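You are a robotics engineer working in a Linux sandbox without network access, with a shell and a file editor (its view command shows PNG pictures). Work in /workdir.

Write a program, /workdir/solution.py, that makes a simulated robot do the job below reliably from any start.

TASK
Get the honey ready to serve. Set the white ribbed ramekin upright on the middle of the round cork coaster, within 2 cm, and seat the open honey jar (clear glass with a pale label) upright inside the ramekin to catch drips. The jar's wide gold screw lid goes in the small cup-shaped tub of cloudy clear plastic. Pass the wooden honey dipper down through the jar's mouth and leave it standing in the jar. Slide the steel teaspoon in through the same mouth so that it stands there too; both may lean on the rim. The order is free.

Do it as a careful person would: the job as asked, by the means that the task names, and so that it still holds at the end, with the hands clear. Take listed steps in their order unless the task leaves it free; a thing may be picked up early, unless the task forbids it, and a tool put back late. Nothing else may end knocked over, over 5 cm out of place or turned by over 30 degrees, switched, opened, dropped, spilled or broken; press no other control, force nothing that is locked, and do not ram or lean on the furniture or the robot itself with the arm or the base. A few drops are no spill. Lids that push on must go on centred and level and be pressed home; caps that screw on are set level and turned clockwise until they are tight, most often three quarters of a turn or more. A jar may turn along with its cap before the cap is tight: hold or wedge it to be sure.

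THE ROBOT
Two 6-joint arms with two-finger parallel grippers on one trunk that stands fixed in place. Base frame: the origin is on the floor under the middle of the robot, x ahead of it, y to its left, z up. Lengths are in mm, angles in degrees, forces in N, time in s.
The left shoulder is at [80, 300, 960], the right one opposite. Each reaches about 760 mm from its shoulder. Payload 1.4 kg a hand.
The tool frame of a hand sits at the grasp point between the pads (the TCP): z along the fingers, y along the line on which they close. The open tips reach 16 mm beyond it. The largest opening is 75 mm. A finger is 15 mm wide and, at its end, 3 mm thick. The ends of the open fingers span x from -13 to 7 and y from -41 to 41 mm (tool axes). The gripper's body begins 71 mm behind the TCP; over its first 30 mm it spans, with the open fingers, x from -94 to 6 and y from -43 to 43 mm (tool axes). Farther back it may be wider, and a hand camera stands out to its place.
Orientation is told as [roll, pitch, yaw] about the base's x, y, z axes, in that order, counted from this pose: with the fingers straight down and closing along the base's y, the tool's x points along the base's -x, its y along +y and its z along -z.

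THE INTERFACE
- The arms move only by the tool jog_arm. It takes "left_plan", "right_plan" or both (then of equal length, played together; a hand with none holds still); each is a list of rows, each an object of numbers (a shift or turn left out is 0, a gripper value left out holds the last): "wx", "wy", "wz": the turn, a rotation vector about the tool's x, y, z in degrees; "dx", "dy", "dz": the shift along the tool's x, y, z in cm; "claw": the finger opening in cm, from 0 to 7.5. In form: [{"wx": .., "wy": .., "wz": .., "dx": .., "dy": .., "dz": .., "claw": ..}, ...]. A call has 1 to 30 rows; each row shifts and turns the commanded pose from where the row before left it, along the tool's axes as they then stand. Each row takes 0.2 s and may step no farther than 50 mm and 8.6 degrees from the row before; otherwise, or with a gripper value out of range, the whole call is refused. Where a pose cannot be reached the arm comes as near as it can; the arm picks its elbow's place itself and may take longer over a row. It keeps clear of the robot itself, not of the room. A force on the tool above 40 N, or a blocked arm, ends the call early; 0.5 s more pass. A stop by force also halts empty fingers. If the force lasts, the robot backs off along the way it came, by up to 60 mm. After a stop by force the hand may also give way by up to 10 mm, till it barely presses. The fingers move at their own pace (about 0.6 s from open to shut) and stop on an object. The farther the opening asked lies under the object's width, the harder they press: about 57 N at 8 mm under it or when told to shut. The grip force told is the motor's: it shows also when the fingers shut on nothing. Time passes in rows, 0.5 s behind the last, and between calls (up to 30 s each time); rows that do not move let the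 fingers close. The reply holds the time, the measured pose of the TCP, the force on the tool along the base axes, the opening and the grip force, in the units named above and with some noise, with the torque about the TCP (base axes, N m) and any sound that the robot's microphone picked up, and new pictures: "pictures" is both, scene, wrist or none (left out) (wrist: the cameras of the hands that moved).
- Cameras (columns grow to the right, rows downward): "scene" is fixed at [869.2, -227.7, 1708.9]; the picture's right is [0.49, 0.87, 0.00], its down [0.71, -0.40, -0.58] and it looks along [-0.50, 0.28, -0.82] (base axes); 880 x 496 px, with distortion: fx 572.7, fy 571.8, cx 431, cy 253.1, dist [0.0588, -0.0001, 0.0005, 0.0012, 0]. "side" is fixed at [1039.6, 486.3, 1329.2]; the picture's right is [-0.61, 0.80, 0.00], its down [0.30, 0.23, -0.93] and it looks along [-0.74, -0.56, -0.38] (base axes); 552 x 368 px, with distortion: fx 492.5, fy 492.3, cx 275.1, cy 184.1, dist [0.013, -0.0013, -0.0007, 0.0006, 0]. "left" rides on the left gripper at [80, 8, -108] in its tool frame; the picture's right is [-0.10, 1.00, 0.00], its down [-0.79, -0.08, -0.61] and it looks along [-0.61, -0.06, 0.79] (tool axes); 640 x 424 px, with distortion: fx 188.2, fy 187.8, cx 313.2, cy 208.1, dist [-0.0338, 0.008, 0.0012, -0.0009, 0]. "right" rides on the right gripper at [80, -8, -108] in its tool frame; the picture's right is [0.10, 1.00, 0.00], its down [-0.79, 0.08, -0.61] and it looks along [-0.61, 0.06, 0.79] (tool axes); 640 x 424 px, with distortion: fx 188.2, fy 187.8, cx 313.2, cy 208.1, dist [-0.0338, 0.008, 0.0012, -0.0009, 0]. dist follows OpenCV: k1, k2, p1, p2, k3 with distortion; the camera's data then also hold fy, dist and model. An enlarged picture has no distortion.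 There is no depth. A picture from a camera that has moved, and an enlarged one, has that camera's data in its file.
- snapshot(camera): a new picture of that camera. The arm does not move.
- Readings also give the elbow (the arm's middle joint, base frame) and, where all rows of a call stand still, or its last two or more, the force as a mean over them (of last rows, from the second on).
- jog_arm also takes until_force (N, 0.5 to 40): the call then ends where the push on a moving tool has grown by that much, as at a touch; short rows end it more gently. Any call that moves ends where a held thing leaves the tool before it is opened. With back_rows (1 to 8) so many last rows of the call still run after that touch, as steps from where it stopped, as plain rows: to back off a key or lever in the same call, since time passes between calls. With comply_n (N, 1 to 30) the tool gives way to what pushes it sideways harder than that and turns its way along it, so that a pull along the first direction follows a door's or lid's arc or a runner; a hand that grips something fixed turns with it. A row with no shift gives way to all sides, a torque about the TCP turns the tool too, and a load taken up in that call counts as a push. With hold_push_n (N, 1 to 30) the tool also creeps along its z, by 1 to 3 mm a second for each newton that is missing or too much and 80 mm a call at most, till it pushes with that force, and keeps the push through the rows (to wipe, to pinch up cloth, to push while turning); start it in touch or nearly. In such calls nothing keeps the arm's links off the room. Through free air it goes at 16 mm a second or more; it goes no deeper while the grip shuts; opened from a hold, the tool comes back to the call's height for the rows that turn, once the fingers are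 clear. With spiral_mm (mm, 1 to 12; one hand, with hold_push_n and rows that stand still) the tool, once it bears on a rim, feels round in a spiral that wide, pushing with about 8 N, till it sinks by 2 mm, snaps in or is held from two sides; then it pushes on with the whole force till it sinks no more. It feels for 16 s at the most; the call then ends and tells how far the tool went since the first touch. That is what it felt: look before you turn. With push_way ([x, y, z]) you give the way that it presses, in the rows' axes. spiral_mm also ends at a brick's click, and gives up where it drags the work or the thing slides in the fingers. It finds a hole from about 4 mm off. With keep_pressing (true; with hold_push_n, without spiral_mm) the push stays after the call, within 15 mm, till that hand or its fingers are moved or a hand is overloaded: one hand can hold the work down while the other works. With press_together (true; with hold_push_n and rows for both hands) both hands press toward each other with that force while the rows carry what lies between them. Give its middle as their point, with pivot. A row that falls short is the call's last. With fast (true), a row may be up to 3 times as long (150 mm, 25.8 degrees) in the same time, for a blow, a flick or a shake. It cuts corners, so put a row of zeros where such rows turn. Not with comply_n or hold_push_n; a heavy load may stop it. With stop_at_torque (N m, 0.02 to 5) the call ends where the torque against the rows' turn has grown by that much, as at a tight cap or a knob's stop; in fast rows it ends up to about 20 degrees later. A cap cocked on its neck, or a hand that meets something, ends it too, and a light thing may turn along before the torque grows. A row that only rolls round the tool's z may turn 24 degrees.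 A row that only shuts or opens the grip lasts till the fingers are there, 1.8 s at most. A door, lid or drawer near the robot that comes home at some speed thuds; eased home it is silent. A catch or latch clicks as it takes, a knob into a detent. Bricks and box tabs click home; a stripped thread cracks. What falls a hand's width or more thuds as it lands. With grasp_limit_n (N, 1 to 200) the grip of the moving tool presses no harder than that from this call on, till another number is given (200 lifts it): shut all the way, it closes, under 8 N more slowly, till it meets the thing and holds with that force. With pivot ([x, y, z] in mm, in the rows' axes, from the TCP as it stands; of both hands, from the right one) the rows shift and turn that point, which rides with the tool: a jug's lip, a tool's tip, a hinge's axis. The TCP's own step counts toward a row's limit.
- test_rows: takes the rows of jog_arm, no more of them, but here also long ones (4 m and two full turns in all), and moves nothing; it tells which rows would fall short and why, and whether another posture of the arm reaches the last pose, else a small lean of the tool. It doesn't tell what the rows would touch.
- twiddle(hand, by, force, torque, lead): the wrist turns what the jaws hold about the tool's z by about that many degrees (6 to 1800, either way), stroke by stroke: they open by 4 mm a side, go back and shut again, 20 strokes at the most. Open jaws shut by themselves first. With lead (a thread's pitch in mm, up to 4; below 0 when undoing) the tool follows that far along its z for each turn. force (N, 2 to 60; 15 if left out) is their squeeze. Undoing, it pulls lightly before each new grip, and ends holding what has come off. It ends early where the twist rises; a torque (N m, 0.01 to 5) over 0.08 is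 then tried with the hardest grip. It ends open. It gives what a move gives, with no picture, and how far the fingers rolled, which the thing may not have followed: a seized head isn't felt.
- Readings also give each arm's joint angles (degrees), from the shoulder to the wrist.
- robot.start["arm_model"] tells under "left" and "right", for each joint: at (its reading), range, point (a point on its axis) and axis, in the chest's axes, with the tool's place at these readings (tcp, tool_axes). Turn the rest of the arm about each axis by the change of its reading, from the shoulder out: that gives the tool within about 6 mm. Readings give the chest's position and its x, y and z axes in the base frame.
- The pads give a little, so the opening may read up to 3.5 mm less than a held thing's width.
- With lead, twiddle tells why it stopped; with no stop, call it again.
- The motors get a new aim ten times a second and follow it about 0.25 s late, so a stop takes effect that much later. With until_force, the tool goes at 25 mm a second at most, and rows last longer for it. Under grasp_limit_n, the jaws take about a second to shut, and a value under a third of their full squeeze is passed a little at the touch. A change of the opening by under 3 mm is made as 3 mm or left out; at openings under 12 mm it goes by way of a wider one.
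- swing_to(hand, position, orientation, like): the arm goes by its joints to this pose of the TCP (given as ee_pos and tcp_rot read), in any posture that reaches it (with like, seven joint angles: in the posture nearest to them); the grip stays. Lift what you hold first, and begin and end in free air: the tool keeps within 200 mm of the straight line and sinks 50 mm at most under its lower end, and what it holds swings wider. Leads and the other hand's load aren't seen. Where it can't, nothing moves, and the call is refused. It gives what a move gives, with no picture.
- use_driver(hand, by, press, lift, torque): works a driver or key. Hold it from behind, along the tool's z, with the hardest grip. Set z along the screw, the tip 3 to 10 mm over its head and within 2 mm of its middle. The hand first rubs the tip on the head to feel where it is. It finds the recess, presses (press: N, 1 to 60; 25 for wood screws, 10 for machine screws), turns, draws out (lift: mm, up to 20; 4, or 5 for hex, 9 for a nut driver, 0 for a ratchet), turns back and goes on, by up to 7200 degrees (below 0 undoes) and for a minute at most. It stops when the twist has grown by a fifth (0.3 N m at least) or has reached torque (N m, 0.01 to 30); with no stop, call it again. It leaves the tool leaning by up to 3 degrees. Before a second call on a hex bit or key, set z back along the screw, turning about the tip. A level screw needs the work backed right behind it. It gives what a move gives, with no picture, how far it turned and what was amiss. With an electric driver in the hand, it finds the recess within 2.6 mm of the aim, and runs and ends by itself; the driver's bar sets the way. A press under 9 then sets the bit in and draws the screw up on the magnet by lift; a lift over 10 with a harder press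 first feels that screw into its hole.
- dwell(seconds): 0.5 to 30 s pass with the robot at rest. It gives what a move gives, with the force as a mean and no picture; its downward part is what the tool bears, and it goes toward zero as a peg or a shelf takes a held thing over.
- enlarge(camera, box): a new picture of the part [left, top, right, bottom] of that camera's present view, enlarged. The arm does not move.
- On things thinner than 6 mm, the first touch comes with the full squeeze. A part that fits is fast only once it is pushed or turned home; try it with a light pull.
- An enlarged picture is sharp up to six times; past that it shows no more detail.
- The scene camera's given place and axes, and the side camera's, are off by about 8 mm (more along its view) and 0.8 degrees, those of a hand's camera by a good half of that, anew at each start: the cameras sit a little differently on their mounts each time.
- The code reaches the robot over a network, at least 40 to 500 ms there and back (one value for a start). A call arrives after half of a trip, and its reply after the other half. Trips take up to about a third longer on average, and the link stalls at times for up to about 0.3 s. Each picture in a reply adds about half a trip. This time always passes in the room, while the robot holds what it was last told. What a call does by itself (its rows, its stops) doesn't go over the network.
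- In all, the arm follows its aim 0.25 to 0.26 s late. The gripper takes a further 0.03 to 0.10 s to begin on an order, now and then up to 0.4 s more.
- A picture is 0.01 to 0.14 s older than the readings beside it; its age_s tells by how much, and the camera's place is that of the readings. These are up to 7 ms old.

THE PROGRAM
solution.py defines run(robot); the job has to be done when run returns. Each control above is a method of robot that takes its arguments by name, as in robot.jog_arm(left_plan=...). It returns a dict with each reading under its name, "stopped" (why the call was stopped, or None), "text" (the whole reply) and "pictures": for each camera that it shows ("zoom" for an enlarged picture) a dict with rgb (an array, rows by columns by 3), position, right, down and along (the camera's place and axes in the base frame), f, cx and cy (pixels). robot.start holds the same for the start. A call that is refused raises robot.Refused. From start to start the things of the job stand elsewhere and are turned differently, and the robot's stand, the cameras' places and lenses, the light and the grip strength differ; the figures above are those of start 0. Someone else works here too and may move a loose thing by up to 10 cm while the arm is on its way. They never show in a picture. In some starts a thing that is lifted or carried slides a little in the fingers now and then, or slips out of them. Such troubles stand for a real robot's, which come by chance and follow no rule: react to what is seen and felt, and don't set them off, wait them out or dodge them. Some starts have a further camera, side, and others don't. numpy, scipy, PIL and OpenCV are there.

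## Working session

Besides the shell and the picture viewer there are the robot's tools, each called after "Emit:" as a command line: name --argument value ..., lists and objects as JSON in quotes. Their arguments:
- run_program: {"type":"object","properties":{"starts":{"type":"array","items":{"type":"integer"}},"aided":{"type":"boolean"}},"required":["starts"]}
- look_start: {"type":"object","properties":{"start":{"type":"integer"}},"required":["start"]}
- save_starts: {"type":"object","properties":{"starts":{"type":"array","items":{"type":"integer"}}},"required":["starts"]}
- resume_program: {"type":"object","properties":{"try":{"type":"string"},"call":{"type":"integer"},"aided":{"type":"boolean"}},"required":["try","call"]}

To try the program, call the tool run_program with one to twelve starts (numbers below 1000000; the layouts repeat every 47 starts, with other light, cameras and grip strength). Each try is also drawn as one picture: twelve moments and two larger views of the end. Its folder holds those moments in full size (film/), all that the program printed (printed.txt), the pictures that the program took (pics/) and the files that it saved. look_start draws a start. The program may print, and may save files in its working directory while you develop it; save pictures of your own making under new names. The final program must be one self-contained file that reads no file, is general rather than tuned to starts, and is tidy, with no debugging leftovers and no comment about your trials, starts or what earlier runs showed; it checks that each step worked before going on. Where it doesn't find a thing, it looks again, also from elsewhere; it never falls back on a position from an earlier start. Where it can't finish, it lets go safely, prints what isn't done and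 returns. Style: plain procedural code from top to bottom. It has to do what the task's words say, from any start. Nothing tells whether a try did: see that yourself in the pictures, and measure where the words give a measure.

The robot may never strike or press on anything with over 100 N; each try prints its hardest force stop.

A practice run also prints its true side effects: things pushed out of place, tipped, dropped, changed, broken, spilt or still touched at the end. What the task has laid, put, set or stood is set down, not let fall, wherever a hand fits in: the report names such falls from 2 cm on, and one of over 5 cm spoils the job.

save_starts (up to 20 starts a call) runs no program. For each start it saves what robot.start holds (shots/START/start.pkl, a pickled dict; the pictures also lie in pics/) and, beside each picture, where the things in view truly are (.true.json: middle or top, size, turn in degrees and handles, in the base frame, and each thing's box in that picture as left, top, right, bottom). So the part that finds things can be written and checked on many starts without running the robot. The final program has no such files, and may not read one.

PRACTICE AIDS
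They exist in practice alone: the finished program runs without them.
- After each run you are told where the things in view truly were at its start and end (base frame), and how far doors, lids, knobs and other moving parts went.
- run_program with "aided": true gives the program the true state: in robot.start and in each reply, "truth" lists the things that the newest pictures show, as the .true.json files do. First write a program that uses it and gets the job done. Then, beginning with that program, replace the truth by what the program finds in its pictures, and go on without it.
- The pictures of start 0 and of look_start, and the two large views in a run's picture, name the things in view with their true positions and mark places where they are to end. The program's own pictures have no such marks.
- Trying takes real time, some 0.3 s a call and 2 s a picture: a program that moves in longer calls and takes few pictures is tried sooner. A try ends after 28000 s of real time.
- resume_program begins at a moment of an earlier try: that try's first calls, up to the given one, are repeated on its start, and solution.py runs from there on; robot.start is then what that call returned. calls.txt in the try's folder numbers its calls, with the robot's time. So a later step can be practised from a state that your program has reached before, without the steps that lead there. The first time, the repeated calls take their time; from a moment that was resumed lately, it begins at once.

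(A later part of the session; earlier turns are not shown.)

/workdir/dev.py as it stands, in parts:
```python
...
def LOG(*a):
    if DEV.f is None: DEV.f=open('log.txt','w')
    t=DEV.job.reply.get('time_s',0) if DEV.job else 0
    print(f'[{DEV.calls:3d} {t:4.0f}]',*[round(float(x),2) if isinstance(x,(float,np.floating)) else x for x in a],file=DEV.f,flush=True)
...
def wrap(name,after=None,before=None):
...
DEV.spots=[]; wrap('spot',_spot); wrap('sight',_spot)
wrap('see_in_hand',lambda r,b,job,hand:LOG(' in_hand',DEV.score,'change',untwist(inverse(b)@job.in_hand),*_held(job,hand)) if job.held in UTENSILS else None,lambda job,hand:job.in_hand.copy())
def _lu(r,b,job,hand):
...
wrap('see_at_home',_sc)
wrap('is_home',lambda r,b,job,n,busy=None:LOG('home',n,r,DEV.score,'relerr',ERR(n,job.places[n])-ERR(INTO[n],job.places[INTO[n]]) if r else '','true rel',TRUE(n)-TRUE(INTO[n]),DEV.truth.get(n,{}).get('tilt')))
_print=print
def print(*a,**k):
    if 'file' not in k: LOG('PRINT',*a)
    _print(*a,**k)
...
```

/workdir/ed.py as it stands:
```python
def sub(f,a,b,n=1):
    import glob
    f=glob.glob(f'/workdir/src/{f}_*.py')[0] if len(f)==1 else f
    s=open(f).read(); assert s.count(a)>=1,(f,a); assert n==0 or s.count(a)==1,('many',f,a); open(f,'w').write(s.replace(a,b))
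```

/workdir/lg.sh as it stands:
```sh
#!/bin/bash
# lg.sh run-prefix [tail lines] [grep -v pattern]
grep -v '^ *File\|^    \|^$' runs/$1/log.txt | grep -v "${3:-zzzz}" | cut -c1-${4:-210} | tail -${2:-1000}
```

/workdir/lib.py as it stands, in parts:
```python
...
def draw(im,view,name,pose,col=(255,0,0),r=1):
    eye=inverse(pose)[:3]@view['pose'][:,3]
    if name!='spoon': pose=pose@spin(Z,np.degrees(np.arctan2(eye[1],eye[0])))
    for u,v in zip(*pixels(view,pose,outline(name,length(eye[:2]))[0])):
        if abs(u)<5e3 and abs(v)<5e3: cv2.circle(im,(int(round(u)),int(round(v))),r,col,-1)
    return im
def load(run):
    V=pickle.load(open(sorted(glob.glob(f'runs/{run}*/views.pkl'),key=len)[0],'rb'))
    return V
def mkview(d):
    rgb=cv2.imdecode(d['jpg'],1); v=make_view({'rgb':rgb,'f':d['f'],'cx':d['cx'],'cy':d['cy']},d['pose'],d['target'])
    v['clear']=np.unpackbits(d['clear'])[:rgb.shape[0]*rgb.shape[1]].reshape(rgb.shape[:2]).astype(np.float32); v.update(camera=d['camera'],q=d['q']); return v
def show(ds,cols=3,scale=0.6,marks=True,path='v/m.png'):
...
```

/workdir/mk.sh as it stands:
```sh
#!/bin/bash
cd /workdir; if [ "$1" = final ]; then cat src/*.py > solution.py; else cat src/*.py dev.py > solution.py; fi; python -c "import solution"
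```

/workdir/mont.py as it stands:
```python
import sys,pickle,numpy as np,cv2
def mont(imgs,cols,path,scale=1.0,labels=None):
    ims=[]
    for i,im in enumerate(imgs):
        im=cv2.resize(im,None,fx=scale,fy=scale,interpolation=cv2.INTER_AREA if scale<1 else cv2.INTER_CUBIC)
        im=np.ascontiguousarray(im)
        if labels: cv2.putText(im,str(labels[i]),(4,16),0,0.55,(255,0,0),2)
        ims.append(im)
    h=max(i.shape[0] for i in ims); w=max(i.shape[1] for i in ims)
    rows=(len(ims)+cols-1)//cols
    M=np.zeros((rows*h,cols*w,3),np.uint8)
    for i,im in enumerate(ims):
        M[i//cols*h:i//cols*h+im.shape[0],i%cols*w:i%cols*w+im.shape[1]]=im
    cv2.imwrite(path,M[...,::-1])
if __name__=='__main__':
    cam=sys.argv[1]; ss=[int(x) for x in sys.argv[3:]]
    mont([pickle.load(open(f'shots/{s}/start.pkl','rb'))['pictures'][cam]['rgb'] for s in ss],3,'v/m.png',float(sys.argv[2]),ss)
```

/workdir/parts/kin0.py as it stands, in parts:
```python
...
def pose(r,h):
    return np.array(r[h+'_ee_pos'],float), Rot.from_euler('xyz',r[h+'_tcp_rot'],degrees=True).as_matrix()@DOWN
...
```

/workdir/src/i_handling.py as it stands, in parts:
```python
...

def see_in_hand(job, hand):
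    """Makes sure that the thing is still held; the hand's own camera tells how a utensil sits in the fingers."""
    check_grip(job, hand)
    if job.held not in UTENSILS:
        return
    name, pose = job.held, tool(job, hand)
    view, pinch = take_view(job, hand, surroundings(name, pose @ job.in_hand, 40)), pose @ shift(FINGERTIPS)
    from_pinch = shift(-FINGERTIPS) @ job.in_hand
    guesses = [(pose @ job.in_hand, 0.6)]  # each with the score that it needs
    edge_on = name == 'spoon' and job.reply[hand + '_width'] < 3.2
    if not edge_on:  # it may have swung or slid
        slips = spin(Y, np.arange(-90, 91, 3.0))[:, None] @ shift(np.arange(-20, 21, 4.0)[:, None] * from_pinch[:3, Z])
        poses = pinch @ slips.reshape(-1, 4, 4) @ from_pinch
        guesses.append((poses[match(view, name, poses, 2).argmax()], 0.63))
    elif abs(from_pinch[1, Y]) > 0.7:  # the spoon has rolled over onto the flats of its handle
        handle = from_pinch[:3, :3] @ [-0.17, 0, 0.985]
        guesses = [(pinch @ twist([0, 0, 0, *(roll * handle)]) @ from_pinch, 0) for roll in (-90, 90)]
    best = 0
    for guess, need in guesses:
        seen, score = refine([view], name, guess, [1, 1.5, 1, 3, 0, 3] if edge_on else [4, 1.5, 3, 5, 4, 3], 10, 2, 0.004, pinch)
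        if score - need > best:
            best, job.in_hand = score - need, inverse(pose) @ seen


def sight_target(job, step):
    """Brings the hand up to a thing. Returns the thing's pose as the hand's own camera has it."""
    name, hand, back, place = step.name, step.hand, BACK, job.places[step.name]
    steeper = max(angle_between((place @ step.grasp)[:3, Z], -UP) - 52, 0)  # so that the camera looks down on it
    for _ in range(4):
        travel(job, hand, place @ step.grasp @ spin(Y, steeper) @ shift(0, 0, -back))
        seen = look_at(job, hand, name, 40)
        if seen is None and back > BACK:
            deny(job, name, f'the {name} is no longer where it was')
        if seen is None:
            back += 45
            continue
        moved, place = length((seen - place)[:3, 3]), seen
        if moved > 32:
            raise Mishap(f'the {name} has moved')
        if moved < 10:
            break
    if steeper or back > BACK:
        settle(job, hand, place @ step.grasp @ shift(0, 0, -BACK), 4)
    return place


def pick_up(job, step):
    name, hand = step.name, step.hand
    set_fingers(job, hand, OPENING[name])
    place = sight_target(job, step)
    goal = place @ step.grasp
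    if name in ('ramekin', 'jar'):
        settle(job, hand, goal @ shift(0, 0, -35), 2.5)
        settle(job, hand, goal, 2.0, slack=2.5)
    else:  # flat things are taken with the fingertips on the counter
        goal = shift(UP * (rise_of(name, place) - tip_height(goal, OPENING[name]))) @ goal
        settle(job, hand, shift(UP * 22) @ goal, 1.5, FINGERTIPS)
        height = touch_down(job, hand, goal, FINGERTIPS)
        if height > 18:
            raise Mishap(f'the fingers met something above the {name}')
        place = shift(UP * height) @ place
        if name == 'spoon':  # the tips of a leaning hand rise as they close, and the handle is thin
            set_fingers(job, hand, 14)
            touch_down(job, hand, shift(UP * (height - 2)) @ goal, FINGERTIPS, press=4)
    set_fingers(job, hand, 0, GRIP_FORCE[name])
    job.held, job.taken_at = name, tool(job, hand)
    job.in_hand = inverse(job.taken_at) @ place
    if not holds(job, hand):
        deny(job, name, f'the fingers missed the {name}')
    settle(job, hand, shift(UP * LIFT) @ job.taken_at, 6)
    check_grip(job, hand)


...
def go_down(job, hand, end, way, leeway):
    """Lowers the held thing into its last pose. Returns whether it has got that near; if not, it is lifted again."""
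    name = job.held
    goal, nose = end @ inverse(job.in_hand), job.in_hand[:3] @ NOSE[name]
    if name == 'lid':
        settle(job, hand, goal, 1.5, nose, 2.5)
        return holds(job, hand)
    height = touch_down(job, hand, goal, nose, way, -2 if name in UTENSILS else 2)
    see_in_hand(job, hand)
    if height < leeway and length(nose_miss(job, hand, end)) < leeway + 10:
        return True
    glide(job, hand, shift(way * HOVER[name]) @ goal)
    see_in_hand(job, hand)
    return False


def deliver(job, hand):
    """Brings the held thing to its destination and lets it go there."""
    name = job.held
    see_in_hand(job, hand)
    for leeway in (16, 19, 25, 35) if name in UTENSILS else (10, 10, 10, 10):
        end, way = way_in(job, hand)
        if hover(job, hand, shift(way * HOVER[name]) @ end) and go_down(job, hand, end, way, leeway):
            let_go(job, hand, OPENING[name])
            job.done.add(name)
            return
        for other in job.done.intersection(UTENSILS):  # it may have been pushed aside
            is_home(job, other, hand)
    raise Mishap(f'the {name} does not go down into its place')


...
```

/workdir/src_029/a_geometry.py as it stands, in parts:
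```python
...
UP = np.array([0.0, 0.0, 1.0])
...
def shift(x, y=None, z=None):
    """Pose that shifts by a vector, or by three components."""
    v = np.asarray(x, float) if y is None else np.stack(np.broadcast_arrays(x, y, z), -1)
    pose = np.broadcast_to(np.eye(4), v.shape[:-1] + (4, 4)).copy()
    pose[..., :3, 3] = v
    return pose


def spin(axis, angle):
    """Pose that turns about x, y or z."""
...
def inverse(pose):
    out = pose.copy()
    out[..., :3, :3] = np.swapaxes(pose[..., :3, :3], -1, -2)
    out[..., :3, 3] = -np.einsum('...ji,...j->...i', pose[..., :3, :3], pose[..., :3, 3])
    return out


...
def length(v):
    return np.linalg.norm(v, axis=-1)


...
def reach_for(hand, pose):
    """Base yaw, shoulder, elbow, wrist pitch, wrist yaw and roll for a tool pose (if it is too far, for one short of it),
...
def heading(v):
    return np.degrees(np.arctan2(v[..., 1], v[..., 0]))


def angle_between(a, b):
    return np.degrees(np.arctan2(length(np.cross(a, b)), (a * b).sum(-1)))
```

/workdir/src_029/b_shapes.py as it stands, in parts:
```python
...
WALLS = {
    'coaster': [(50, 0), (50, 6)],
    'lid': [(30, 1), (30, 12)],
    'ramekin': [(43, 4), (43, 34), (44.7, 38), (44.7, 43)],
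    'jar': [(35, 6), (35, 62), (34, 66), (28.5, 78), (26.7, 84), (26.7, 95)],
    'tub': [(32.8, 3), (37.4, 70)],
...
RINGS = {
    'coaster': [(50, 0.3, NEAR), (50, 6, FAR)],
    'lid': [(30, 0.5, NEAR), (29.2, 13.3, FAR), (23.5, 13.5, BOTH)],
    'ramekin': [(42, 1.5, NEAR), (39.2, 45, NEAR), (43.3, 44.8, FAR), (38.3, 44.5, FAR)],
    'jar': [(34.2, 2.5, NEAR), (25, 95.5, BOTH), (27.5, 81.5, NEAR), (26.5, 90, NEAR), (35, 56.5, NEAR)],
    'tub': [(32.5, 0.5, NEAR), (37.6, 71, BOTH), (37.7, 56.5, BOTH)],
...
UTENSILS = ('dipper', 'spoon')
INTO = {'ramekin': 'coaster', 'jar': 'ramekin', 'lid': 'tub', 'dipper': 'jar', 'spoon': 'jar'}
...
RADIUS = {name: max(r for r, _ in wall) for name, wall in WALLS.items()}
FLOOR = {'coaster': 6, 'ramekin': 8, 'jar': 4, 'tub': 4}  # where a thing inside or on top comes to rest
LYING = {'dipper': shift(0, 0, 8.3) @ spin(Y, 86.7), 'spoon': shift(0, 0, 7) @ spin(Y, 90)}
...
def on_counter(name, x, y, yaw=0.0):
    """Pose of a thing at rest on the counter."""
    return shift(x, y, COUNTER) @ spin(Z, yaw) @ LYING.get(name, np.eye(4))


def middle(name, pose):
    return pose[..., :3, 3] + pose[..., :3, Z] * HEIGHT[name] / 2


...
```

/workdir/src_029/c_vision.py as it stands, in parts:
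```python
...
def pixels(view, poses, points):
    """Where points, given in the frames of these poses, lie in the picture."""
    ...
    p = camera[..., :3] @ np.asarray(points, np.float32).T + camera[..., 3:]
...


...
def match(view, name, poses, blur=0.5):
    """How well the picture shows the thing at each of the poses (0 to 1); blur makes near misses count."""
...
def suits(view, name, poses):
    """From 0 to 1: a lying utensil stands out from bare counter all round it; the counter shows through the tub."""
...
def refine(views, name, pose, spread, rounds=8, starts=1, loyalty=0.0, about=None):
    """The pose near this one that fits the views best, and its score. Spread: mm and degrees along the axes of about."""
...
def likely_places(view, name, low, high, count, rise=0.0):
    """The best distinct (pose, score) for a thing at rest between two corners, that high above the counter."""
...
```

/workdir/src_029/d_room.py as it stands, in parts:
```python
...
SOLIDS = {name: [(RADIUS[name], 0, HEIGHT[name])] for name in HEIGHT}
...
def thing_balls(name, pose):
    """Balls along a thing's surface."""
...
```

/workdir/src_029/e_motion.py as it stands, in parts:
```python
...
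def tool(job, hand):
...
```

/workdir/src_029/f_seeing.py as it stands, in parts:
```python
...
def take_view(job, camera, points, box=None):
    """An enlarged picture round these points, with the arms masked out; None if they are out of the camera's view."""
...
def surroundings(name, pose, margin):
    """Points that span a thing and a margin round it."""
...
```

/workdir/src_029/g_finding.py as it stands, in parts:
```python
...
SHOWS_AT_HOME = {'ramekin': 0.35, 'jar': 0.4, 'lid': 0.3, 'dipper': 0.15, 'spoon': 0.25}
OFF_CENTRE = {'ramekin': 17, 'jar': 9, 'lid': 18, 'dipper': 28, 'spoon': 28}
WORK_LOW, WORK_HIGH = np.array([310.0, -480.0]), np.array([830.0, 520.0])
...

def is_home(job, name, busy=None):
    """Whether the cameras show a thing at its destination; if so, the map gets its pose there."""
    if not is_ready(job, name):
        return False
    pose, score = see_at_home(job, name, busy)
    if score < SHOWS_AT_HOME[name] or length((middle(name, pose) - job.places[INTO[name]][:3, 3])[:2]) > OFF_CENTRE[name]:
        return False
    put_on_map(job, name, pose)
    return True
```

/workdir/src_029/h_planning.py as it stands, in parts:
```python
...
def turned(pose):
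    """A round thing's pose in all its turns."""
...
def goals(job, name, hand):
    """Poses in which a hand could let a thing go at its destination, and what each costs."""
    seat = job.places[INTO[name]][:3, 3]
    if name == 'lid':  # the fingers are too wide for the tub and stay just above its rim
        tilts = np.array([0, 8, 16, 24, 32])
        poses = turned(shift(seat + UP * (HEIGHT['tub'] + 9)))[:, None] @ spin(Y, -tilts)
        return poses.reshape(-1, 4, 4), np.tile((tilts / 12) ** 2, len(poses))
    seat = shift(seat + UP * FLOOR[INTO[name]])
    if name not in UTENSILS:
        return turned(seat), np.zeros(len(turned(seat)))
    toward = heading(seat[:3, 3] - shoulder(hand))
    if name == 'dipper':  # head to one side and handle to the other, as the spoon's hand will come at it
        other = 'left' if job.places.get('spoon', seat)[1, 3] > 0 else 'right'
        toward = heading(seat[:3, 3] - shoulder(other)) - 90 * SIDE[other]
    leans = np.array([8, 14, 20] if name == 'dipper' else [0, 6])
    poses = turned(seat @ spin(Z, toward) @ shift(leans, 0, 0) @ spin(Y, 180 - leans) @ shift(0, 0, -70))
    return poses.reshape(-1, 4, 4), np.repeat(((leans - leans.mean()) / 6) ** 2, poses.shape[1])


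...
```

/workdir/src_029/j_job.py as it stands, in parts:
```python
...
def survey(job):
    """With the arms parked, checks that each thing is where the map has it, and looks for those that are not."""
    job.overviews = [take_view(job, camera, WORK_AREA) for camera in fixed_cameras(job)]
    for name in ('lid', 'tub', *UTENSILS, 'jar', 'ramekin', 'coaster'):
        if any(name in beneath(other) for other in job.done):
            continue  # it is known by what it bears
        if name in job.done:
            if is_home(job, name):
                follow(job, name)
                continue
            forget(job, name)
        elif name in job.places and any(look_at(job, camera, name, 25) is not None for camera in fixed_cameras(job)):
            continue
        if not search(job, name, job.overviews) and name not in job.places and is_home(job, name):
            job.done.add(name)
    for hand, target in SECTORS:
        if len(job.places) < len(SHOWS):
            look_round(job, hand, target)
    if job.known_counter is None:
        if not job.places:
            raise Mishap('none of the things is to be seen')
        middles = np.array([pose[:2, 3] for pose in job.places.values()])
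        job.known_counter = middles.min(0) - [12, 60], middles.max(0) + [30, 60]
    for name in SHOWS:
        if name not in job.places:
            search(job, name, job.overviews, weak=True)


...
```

```bash
cd /workdir && cat > e1.py <<'E'
from ed import sub
sub('h','''    seat = shift(seat + UP * FLOOR[INTO[name]])
    if name not in UTENSILS:
''','''    seat = shift(seat + UP * FLOOR[INTO[name]])
    if name == 'ramekin':  # far out, it may come down on its near edge and a little short
        tilts = np.arange(0, 13, 3)
        poses = turned(seat)[:, None] @ shift(-0.6 * tilts, 0, RADIUS[name] * np.sin(np.radians(tilts))) @ spin(Y, -tilts)
        return poses.reshape(-1, 4, 4), np.tile((tilts / 4) ** 2, len(poses))
    if name == 'jar':
''')
sub('i','''    job.in_hand = inverse(job.taken_at) @ place
''','''    job.in_hand = inverse(job.taken_at) @ place @ step.grasp @ inverse(step.held)
''')
sub('i','''def see_in_hand(job, hand):
    """Makes sure that the thing is still held; the hand's own camera tells how a utensil sits in the fingers."""
''','''def second_opinion(job, hand, pose):
    """How much better the other cameras show the held thing in this pose than where it was thought to be."""
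    name, poses = job.held, (pose, tool(job, hand) @ job.in_hand)
    points = np.concatenate([surroundings(name, pose, 25) for pose in poses])
    views = [view for camera in job.mount if camera != hand and (view := take_view(job, camera, points))]
    new, old = (sum(refine([view], name, pose, [5, 5, 5, 2, 2, 2], 8, 2, 0.01)[1] for view in views) for pose in poses)
    return (new - old) / max(len(views), 1)


def see_in_hand(job, hand, proof=-0.03):
    """Makes sure that the thing is still held; the hand's own camera tells how a utensil sits in the fingers.
    A wide swing is believed only if the other cameras give so much proof of it."""
''')
sub('i','''        if score - need > best:
            best, job.in_hand = score - need, inverse(pose) @ seen
''','''        swung = angle_between(seen[:3, Z], (pose @ job.in_hand)[:3, Z]) > 25
        if score - need > best and (not swung or second_opinion(job, hand, seen) > proof):
            best, job.in_hand = score - need, inverse(pose) @ seen
''')
sub('i','''    for _ in range(4):
        if angle_between(planned[:3, Z], job.in_hand[:3, Z]) > 14 and name in UTENSILS:
            return False
''','''    least_room = min(reach_for(hand, pose @ inverse(planned))[1] - 1.5, 5)
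    for _ in range(4):
        swung = name in UTENSILS and angle_between(planned[:3, Z], job.in_hand[:3, Z]) > 14
        if swung or reach_for(hand, pose @ inverse(job.in_hand))[1] < least_room:
            return False
''')
sub('i','''-2 if name in UTENSILS else 2)
    see_in_hand(job, hand)
''','''-2 if name in UTENSILS else 2)
    see_in_hand(job, hand, 0.12)  # seen through the glass, it is easily mistaken
''')
sub('i','''(16, 19, 25, 35) if name in UTENSILS else (10, 10, 10, 10):''','''(16, 16, 19, 25, 35) if name in UTENSILS else (10,) * 5:''')
sub('g','''def is_home(job, name, busy=None):
    """Whether the cameras show a thing at its destination; if so, the map gets its pose there."""''','''def is_home(job, name, busy=None, weak=False):
    """Whether the cameras show a thing at its destination; if so, the map gets its pose there."""''')
sub('g','''    if score < SHOWS_AT_HOME[name] or length((middle(name, pose) - job.places[INTO[name]][:3, 3])[:2]) > OFF_CENTRE[name]:
''','''    off_centre = length((middle(name, pose) - job.places[INTO[name]][:3, 3])[:2])
    if score < SHOWS_AT_HOME[name] * (0.55 if weak else 1) or off_centre > OFF_CENTRE[name]:
''')
sub('j','''        if name in job.done:
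            if is_home(job, name):''','''        delivered = name in job.done
        if delivered:
            if is_home(job, name):''')
sub('j','''name not in job.places and is_home(job, name):''','''name not in job.places and is_home(job, name, weak=delivered):''')
sub('dev.py',"lambda r,b,job,n,busy=None:LOG('home'","lambda r,b,job,n,busy=None,weak=False:LOG('home'")
sub('dev.py',"wrap('see_in_hand',lambda r,b,job,hand:","wrap('second_opinion',lambda r,b,*a:LOG(' OPINION',r))\nwrap('see_in_hand',lambda r,b,job,hand,*a:")
sub('dev.py',"else None,lambda job,hand:job.in_hand.copy())","else None,lambda job,hand,*a:job.in_hand.copy())")
E
python3 e1.py && ./mk.sh && cat t26.py
```

```text
from lib import *
from t6 import layout
rng=np.random.default_rng(1)
for s in range(int(sys.argv[1]),47,2):
    job=SimpleNamespace(places=layout(s),held=None,done=set()); t0=time.time()
    if len(job.places)<7: print(s,'incomplete'); continue
    m=np.array([p[:2,3] for p in job.places.values()]); job.known_counter=m.min(0)-[12,60],m.max(0)+[30,60]
    job.overviews=[{'pose':shift(550,0,2000)@spin(Y,180),'lens':np.array([[100,0,100],[0,100,100],[0,0,1.]]),'bare':np.ones((200,200),np.float32)}]
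    for n in ('lid','ramekin','jar'): job.places[n]=shift(job.places[INTO[n]][:3,3]+UP*FLOOR[INTO[n]])
    line=f"{s:2d} c{job.places['coaster'][:2,3].astype(int)} "
    for n in ('dipper','spoon'):
        for k in range(6):
            p=plan(job,n,k); T=job.places[n]@p.grasp
            line+=f"{p.hand[0]}{p.cost:.0f} z{p.held[2,3]:.0f} b{np.degrees(np.arcsin(abs(T[2,Y]))):.0f}"+(' > ' if p.stop is not None else ' | ')
            if p.stop is None: break
            job.places[n]=on_counter(n,*(p.stop[:2,3]+rng.normal(0,4,2)),heading(p.stop[:3,Z])+rng.normal(0,7))
        poses,ex=goals(job,n,p.hand); job.places[n]=poses[(goal_cost(job,p.hand,n,poses,p.held[None])[:,0]+ex).argmin()]
    print(line,f'{time.time()-t0:.0f}s',flush=True)
```

```bash
cd /workdir && ./lg.sh 029_start2 1000 'steps\|seat\|fingers\|settle' 170 | awk '/PLAN jar/{p=1} p' | head -32; cat > t30.py <<'E'
from lib import *
V=load('029_start2')
ds=[d for d in V if 366<=d['call']<=385]
print([(d['call'],d['who'],d['camera']) for d in ds])
print(ds[-1]['truth']['jar'])
show(ds[:12],4,0.6,marks=False)
E
python3 t30.py
```

```text
[352  442] PLAN jar right cost 2.3 tilt 72.0 held [ 0.   0.  89.7] stop None
[356  461] look_at right jar jar0.54 seen-map [ 2.3  0.9 -1.3] err [ 6.5 10.2  0. ]
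[364  475]  way_in tip [0. 0. 8.] axis [  0.   0. 100.] way [  0.   0. 100.]
[365  475] STOPPED stopped in row 9 (right hand): the held thing left the tool; the commanded pose is now the measured one
[365  479] PRINT Trying again: the right arm stopped: stopped in row 9 (right hand): the held thing left the tool; the commanded pose is now the measured one.
[374  486] home lid True 0.71 relerr [-0.8  2.2 -1.1] true rel [  0.   0. -25.] 0
[375  486] look_at scene dipper dip0.75 seen-map [-0.  -0.4  0. ] err [ 8.4 10.5 -3.7]
[376  486] look_at scene spoon spo0.90 seen-map [0.5 0.6 0. ] err [ 2.4 15.3 -0. ]
[381  486] search jar  scene False ['jar0.15'] 
[385  486] home jar False 0.14 relerr  true rel [-84.  71.   6.] 90
[389  486] home ramekin True 0.75 relerr [-0.8  0.3  0. ] true rel [ 5.  0. 26.] 0
[396  504] search jar  left False ['jar0.20'] 
[403  510] search jar  left False ['jar0.18'] 
[410  518] search jar  left False ['jar0.24'] 
[412  526] look_round left je [ 1.   1.2 -1.2  2.2  1.1  2.3] fs [-1.4 -6.9  1.9] n 20 coa[ 6.1 11.2] dip[8.4 7.2] lid[ 6.3 11.7] spo[ 1.5 12.1] tub[7.1 9.6] ram[ 5.3 11.
[419  530] search jar  right False ['jar0.16'] 
[426  536] search jar  right False ['jar0.25'] 
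[433  545] search jar  right False ['jar0.26'] 
[435  553] look_round right je [ 1.6  0.1 -0.4 -1.8 -1.2 -0.8] fs [10.5 -3.2 -6.8] n 27 coa[ 6.8 12.3] dip[7.5 9.2] lid[ 6.3 11.7] spo[ 2.1 13.3] tub[7.1 9.6] ram[ 6.  12
[442  558] search jar  left False ['jar0.14'] 
[449  565] search jar  left False ['jar0.29'] 
[456  573] search jar  left False ['jar0.17'] 
[458  581] look_round left je [ 1.2  1.1 -1.   2.   0.9  2.5] fs [-1.6 -6.9  2.6] n 23 coa[ 6.6 12.5] dip[7.4 9.5] lid[ 6.3 11.7] spo[ 1.7 13.6] tub[7.1 9.6] ram[ 5.7 12.
[465  586] search jar  right False ['jar0.19'] 
[472  592] search jar  right False ['jar0.22'] 
[479  601] search jar  right False ['jar0.24'] 
[481  610] look_round right je [ 1.6  0.2 -0.5 -1.7 -1.4 -0.9] fs [10.4 -3.2 -6.8] n 32 coa[ 7.  11.8] dip[8.2 9. ] lid[ 6.3 11.7] spo[ 1.6 13.5] tub[7.1 9.6] ram[ 6.2 12
[488  614] search jar  left False ['jar0.23'] 
[495  620] search jar  left False ['jar0.29'] 
[502  628] search jar  left False ['jar0.18'] 
[504  636] look_round left je [ 1.2  0.4 -0.2  2.1  1.2  2.2] fs [-1.4 -6.8  1.9] n 28 coa[ 5.3 15.3] dip[ 6.8 11.2] lid[ 6.3 11.7] spo[-1.7 16.5] tub[7.1 9.6] ram[ 4.5 1
[511  640] search jar  right False ['jar0.23'] 
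[(369, 'survey', 'scene'), (370, 'survey', 'side'), (371, 'views_at_seat', 'scene'), (372, 'views_at_seat', 'right'), (373, 'views_at_seat', 'left'), (374, 'views_at_seat', 'side'), (375, 'look_at', 'scene'), (376, 'look_at', 'scene'), (377, 'search', 'scene'), (378, 'search', 'scene'), (379, 'search', 'scene'), (380, 'search', 'scene'), (381, 'search', 'scene'), (382, 'views_at_seat', 'scene'), (383, 'views_at_seat', 'right'), (384, 'views_at_seat', 'left'), (385, 'views_at_seat', 'side')]
{'name': 'honey jar', 'centre': [612.0, -45.0, 935.0], 'size': [70.0, 70.0, 96.0], 'yaw': 158.0, 'tilt': 90, 'foot_top_z': [889.0, 981.0]}
```

View /workdir/v/m.png

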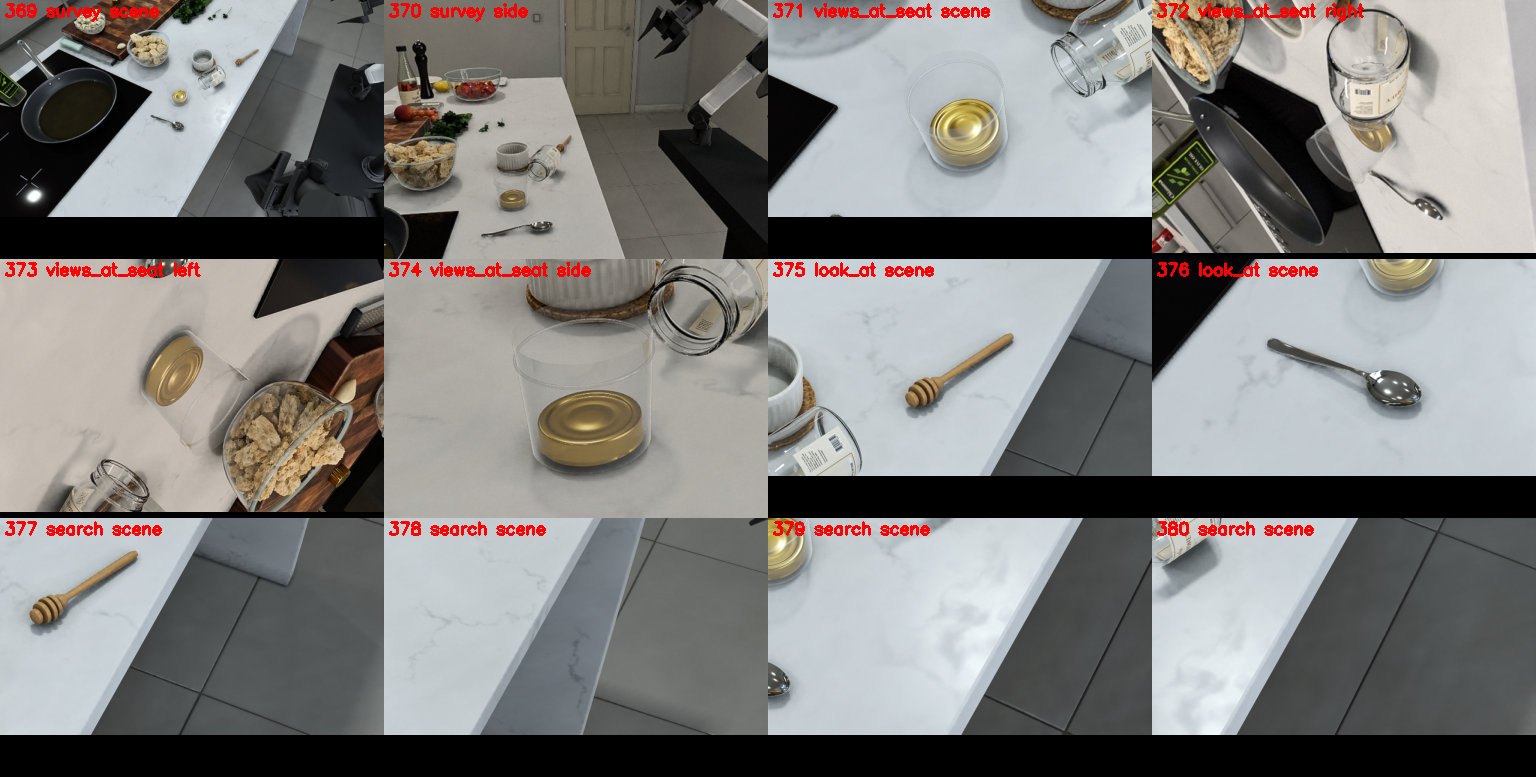

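```bash
cd /workdir && cat > e2.py <<'E'
from ed import sub
sub('b','''SPOON_ARCH = [''','''FALLEN = 'fallen jar'  # the jar, if it comes to lie on its side, is a thing of its own till it is upright again
WALLS[FALLEN], RINGS[FALLEN] = WALLS['jar'], RINGS['jar']
SPOON_ARCH = [''')
sub('b',"""'dipper': 'jar', 'spoon': 'jar'}""","""'dipper': 'jar', 'spoon': 'jar', FALLEN: 'ramekin'}""")
sub('b',"""'dipper': 'warm', 'spoon': 'steel'}""","""'dipper': 'warm', 'spoon': 'steel',
        FALLEN: 'pale'}""")
sub('b',"""'dipper': 0, 'spoon': 0}""","""'dipper': 0, 'spoon': 0, FALLEN: 96}""")
sub('b',"""'spoon': shift(0, 0, 7) @ spin(Y, 90)}""","""'spoon': shift(0, 0, 7) @ spin(Y, 90),
         FALLEN: shift(-48, 0, 35) @ spin(Y, 90)}""")
sub('b',"""heading(pose[:3, Z]) * (name in UTENSILS))""","""heading(pose[:3, Z]) * (name in LYING))""")
sub('c','''    x, y = (a.ravel() for a in np.meshgrid(np.arange(low[0], high[0], 4.0), np.arange(low[1], high[1], 4.0)))
    poses = shift(UP * rise) @ on_counter(name, x, y)
''','''    step, yaws = (7.0, np.arange(0, 360, 12.0)) if name == FALLEN else (4.0, np.zeros(1))
    x, y, yaw = (a.ravel() for a in np.meshgrid(np.arange(low[0], high[0], step), np.arange(low[1], high[1], step), yaws))
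    poses = shift(UP * rise) @ on_counter(name, x, y, yaw)
''')
sub('c','''    score = np.concatenate([match(view, name, part, 1.8) * suits(view, name, part) for part in parts])
''','''    score = np.concatenate([match(view, name, part, 0.45 * step) * suits(view, name, part) for part in parts])
''')
sub('c','''[2, 2, 0, 0, 0, 2 * (name in UTENSILS)], 6)''','''step / 2 * np.array([1, 1, 0, 0, 0, name in LYING]), 6)''')
sub('d','''spoon=[(6, -70, 25), (13, 25, 70)])
''','''spoon=[(6, -70, 25), (13, 25, 70)])
SOLIDS[FALLEN] = SOLIDS['jar']
''')
E
python3 e2.py; cat > t33.py <<'E'
from lib import *
out=[]
for run in ('029_start2','022_start5'):
    V=load(run)
    ds=[d for d in V if d['truth'].get('jar',{}).get('tilt',0)>70 and d['who'] in('survey','look_round')][:5]
    for d in ds:
        v=mkview(d); t0=time.time(); o=d['truth']['jar']
        P=likely_places(v,FALLEN,WORK_LOW,WORK_HIGH,5)
        print(run,d['call'],d['camera'],o['centre'],o['yaw'],[(middle(FALLEN,p)[:2].round().tolist(),round(heading(p[:3,Z])),round(s,2)) for p,s in P[:4]],round(time.time()-t0,1))
        im=v['rgb'].astype(np.uint8).copy(); draw(im,v,FALLEN,P[0][0]); out.append(cv2.resize(im,None,fx=400/im.shape[1],fy=400/im.shape[1],interpolation=cv2.INTER_AREA))
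mont(out,4,'v/m.png',1.0,['']*len(out))
E
python3 t33.py
```

```text
029_start2 369 scene [612.0, -45.0, 935.0] 158.0 [([428.0, -349.0], 8, np.float32(0.48)), ([316.0, -87.0], -180, np.float32(0.47)), ([501.0, -159.0], -97, np.float32(0.47)), ([436.0, -230.0], -85, np.float32(0.46))] 2.2
029_start2 370 side [612.0, -45.0, 935.0] 158.0 [([619.0, -25.0], 72, np.float32(0.56)), ([450.0, 320.0], 95, np.float32(0.5)), ([527.0, -84.0], -99, np.float32(0.45)), ([525.0, -130.0], -96, np.float32(0.45))] 2.0
029_start2 391 left [612.0, -45.0, 935.0] 158.0 [([677.0, -245.0], -62, np.float32(0.51)), ([677.0, -245.0], -62, np.float32(0.51)), ([680.0, -252.0], -60, np.float32(0.48)), ([595.0, -43.0], -58, np.float32(0.43))] 2.2
029_start2 398 left [612.0, -45.0, 935.0] 158.0 [([612.0, -27.0], 70, np.float32(0.64)), ([627.0, 457.0], 48, np.float32(0.42)), ([775.0, -63.0], -50, np.float32(0.4)), ([627.0, 417.0], 50, np.float32(0.36))] 2.1
029_start2 405 left [612.0, -45.0, 935.0] 158.0 [([750.0, 516.0], 41, np.float32(0.53)), ([688.0, -76.0], -66, np.float32(0.53)), ([838.0, 447.0], 23, np.float32(0.5)), ([768.0, 524.0], 56, np.float32(0.45))] 2.2
022_start5 155 scene [448.0, 40.0, 935.0] 38.0 [([756.0, 244.0], -179, np.float32(0.43)), ([619.0, -42.0], -37, np.float32(0.43)), ([629.0, -28.0], -126, np.float32(0.42)), ([435.0, -177.0], -99, np.float32(0.42))] 2.1
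022_start5 156 side [448.0, 40.0, 935.0] 38.0 [([378.0, -456.0], -77, np.float32(0.48)), ([378.0, -456.0], -77, np.float32(0.48)), ([768.0, 518.0], -111, np.float32(0.45)), ([472.0, 29.0], -122, np.float32(0.43))] 1.8
022_start5 179 left [448.0, 40.0, 935.0] 38.0 [([449.0, 45.0], 128, np.float32(0.73)), ([449.0, 45.0], 128, np.float32(0.73)), ([399.0, 98.0], -41, np.float32(0.62)), ([463.0, 26.0], -52, np.float32(0.48))] 1.8
022_start5 186 left [448.0, 40.0, 935.0] 38.0 [([596.0, -20.0], 89, np.float32(0.46)), ([595.0, -26.0], 102, np.float32(0.45)), ([546.0, 348.0], 54, np.float32(0.44)), ([602.0, -12.0], -69, np.float32(0.42))] 2.0
022_start5 192 left [448.0, 40.0, 935.0] 38.0 [([453.0, 43.0], 129, np.float32(0.65)), ([402.0, 117.0], -58, np.float32(0.45)), ([423.0, 35.0], 96, np.float32(0.41)), ([753.0, 509.0], 40, np.float32(0.4))] 2.4
```

```bash
cd /workdir && cat > t34.py <<'E'
from lib import *
out=[]
for run,yaw in (('029_start2',90),('022_start5',90)):
    V=load(run)
    ds=[d for d in V if d['truth'].get('jar',{}).get('tilt',0)>70]
    n=0
    for d in ds:
        o=d['truth']['jar']; P=on_counter(FALLEN,*o['centre'][:2],o['yaw']+yaw)
        h,w=cv2.imdecode(d['jpg'],1).shape[:2]
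        v0={'pose':d['pose'],'lens':np.array([[d['f'],0,d['cx']],[0,d['f'],d['cy']],[0,0,1]])}
        u,vv=pixels(v0,P,thing_balls(FALLEN,np.eye(4))[:,:3])
        if u.min()<0 or u.max()>w or vv.min()<0 or vv.max()>h: continue
        v=mkview(d)
        Q,s=refine([v],FALLEN,P,[5,5,0,0,0,4],10,2,0.004)
        R,s2=refine([v],FALLEN,on_counter(FALLEN,*o['centre'][:2],o['yaw']-yaw),[8,8,0,0,0,4],10,2,0.004)
        print(run,d['call'],d['who'],d['camera'],round(v['scale'],2),(middle(FALLEN,Q)-o['centre']).round(),round(heading(Q[:3,Z])),round(s,2),'rev',round(s2,2))
        u,vv=pixels(v0,Q,thing_balls(FALLEN,np.eye(4))[:,:3]); c=np.array([u.mean(),vv.mean()]); r=0.75*max(np.ptp(u),np.ptp(vv)); k=150/r
        M=np.array([[k,0,150-k*c[0]],[0,k,150-k*c[1]]]); im=cv2.warpAffine(v['rgb'].astype(np.uint8),M,(300,300),flags=cv2.INTER_CUBIC)
        v2={'pose':d['pose'],'lens':np.vstack([M,[0,0,1]])@v['lens']}
        out.append(draw(im,v2,FALLEN,Q)); n+=1
        if n==10: break
mont(out,5,'v/m.png',1.0,['']*len(out))
E
python3 t34.py
```

```text
029_start2 369 survey scene 0.6 [ 4.  5. -0.] -107 0.27 rev 0.41
029_start2 370 survey side 0.59 [ -1. -10.  -0.] -105 0.47 rev 0.55
029_start2 384 views_at_seat left 1.43 [ 2. 19.  0.] -119 0.35 rev 0.57
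029_start2 388 views_at_seat left 1.41 [-15.  -3.   0.] -105 0.34 rev 0.56
029_start2 391 look_round left 1.01 [3. 6. 0.] -114 0.28 rev 0.53
029_start2 394 search left 2.2 [0. 3. 0.] -119 0.33 rev 0.67
029_start2 399 search left 1.44 [4. 6. 0.] -107 0.36 rev 0.69
029_start2 400 search left 1.6 [ 5.  6. -0.] -107 0.36 rev 0.72
029_start2 408 search left 2.53 [17.  7. -0.] -103 0.3 rev 0.59
029_start2 414 look_round right 0.98 [-9. -2. -0.] -120 0.39 rev 0.48
022_start5 155 survey scene 0.73 [ 6. -0.  0.] 129 0.42 rev 0.34
022_start5 156 survey side 0.6 [ 7.  0. -0.] 128 0.34 rev 0.33
022_start5 161 search scene 3.16 [6. 0. 0.] 129 0.59 rev 0.3
022_start5 162 search scene 3.19 [ 6.  0. -0.] 129 0.57 rev 0.32
022_start5 171 search scene 3.21 [6. 0. 0.] 129 0.58 rev 0.33
022_start5 180 search left 1.56 [ 2.  5. -0.] 128 0.67 rev 0.41
022_start5 182 search left 1.8 [ 2.  6. -0.] 128 0.66 rev 0.41
022_start5 183 search left 1.66 [2. 5. 0.] 128 0.65 rev 0.4
022_start5 197 search left 2.39 [ 6.  2. -0.] 129 0.59 rev 0.28
022_start5 212 search right 2.1 [ 3. -6.  0.] 129 0.28 rev 0.24
```

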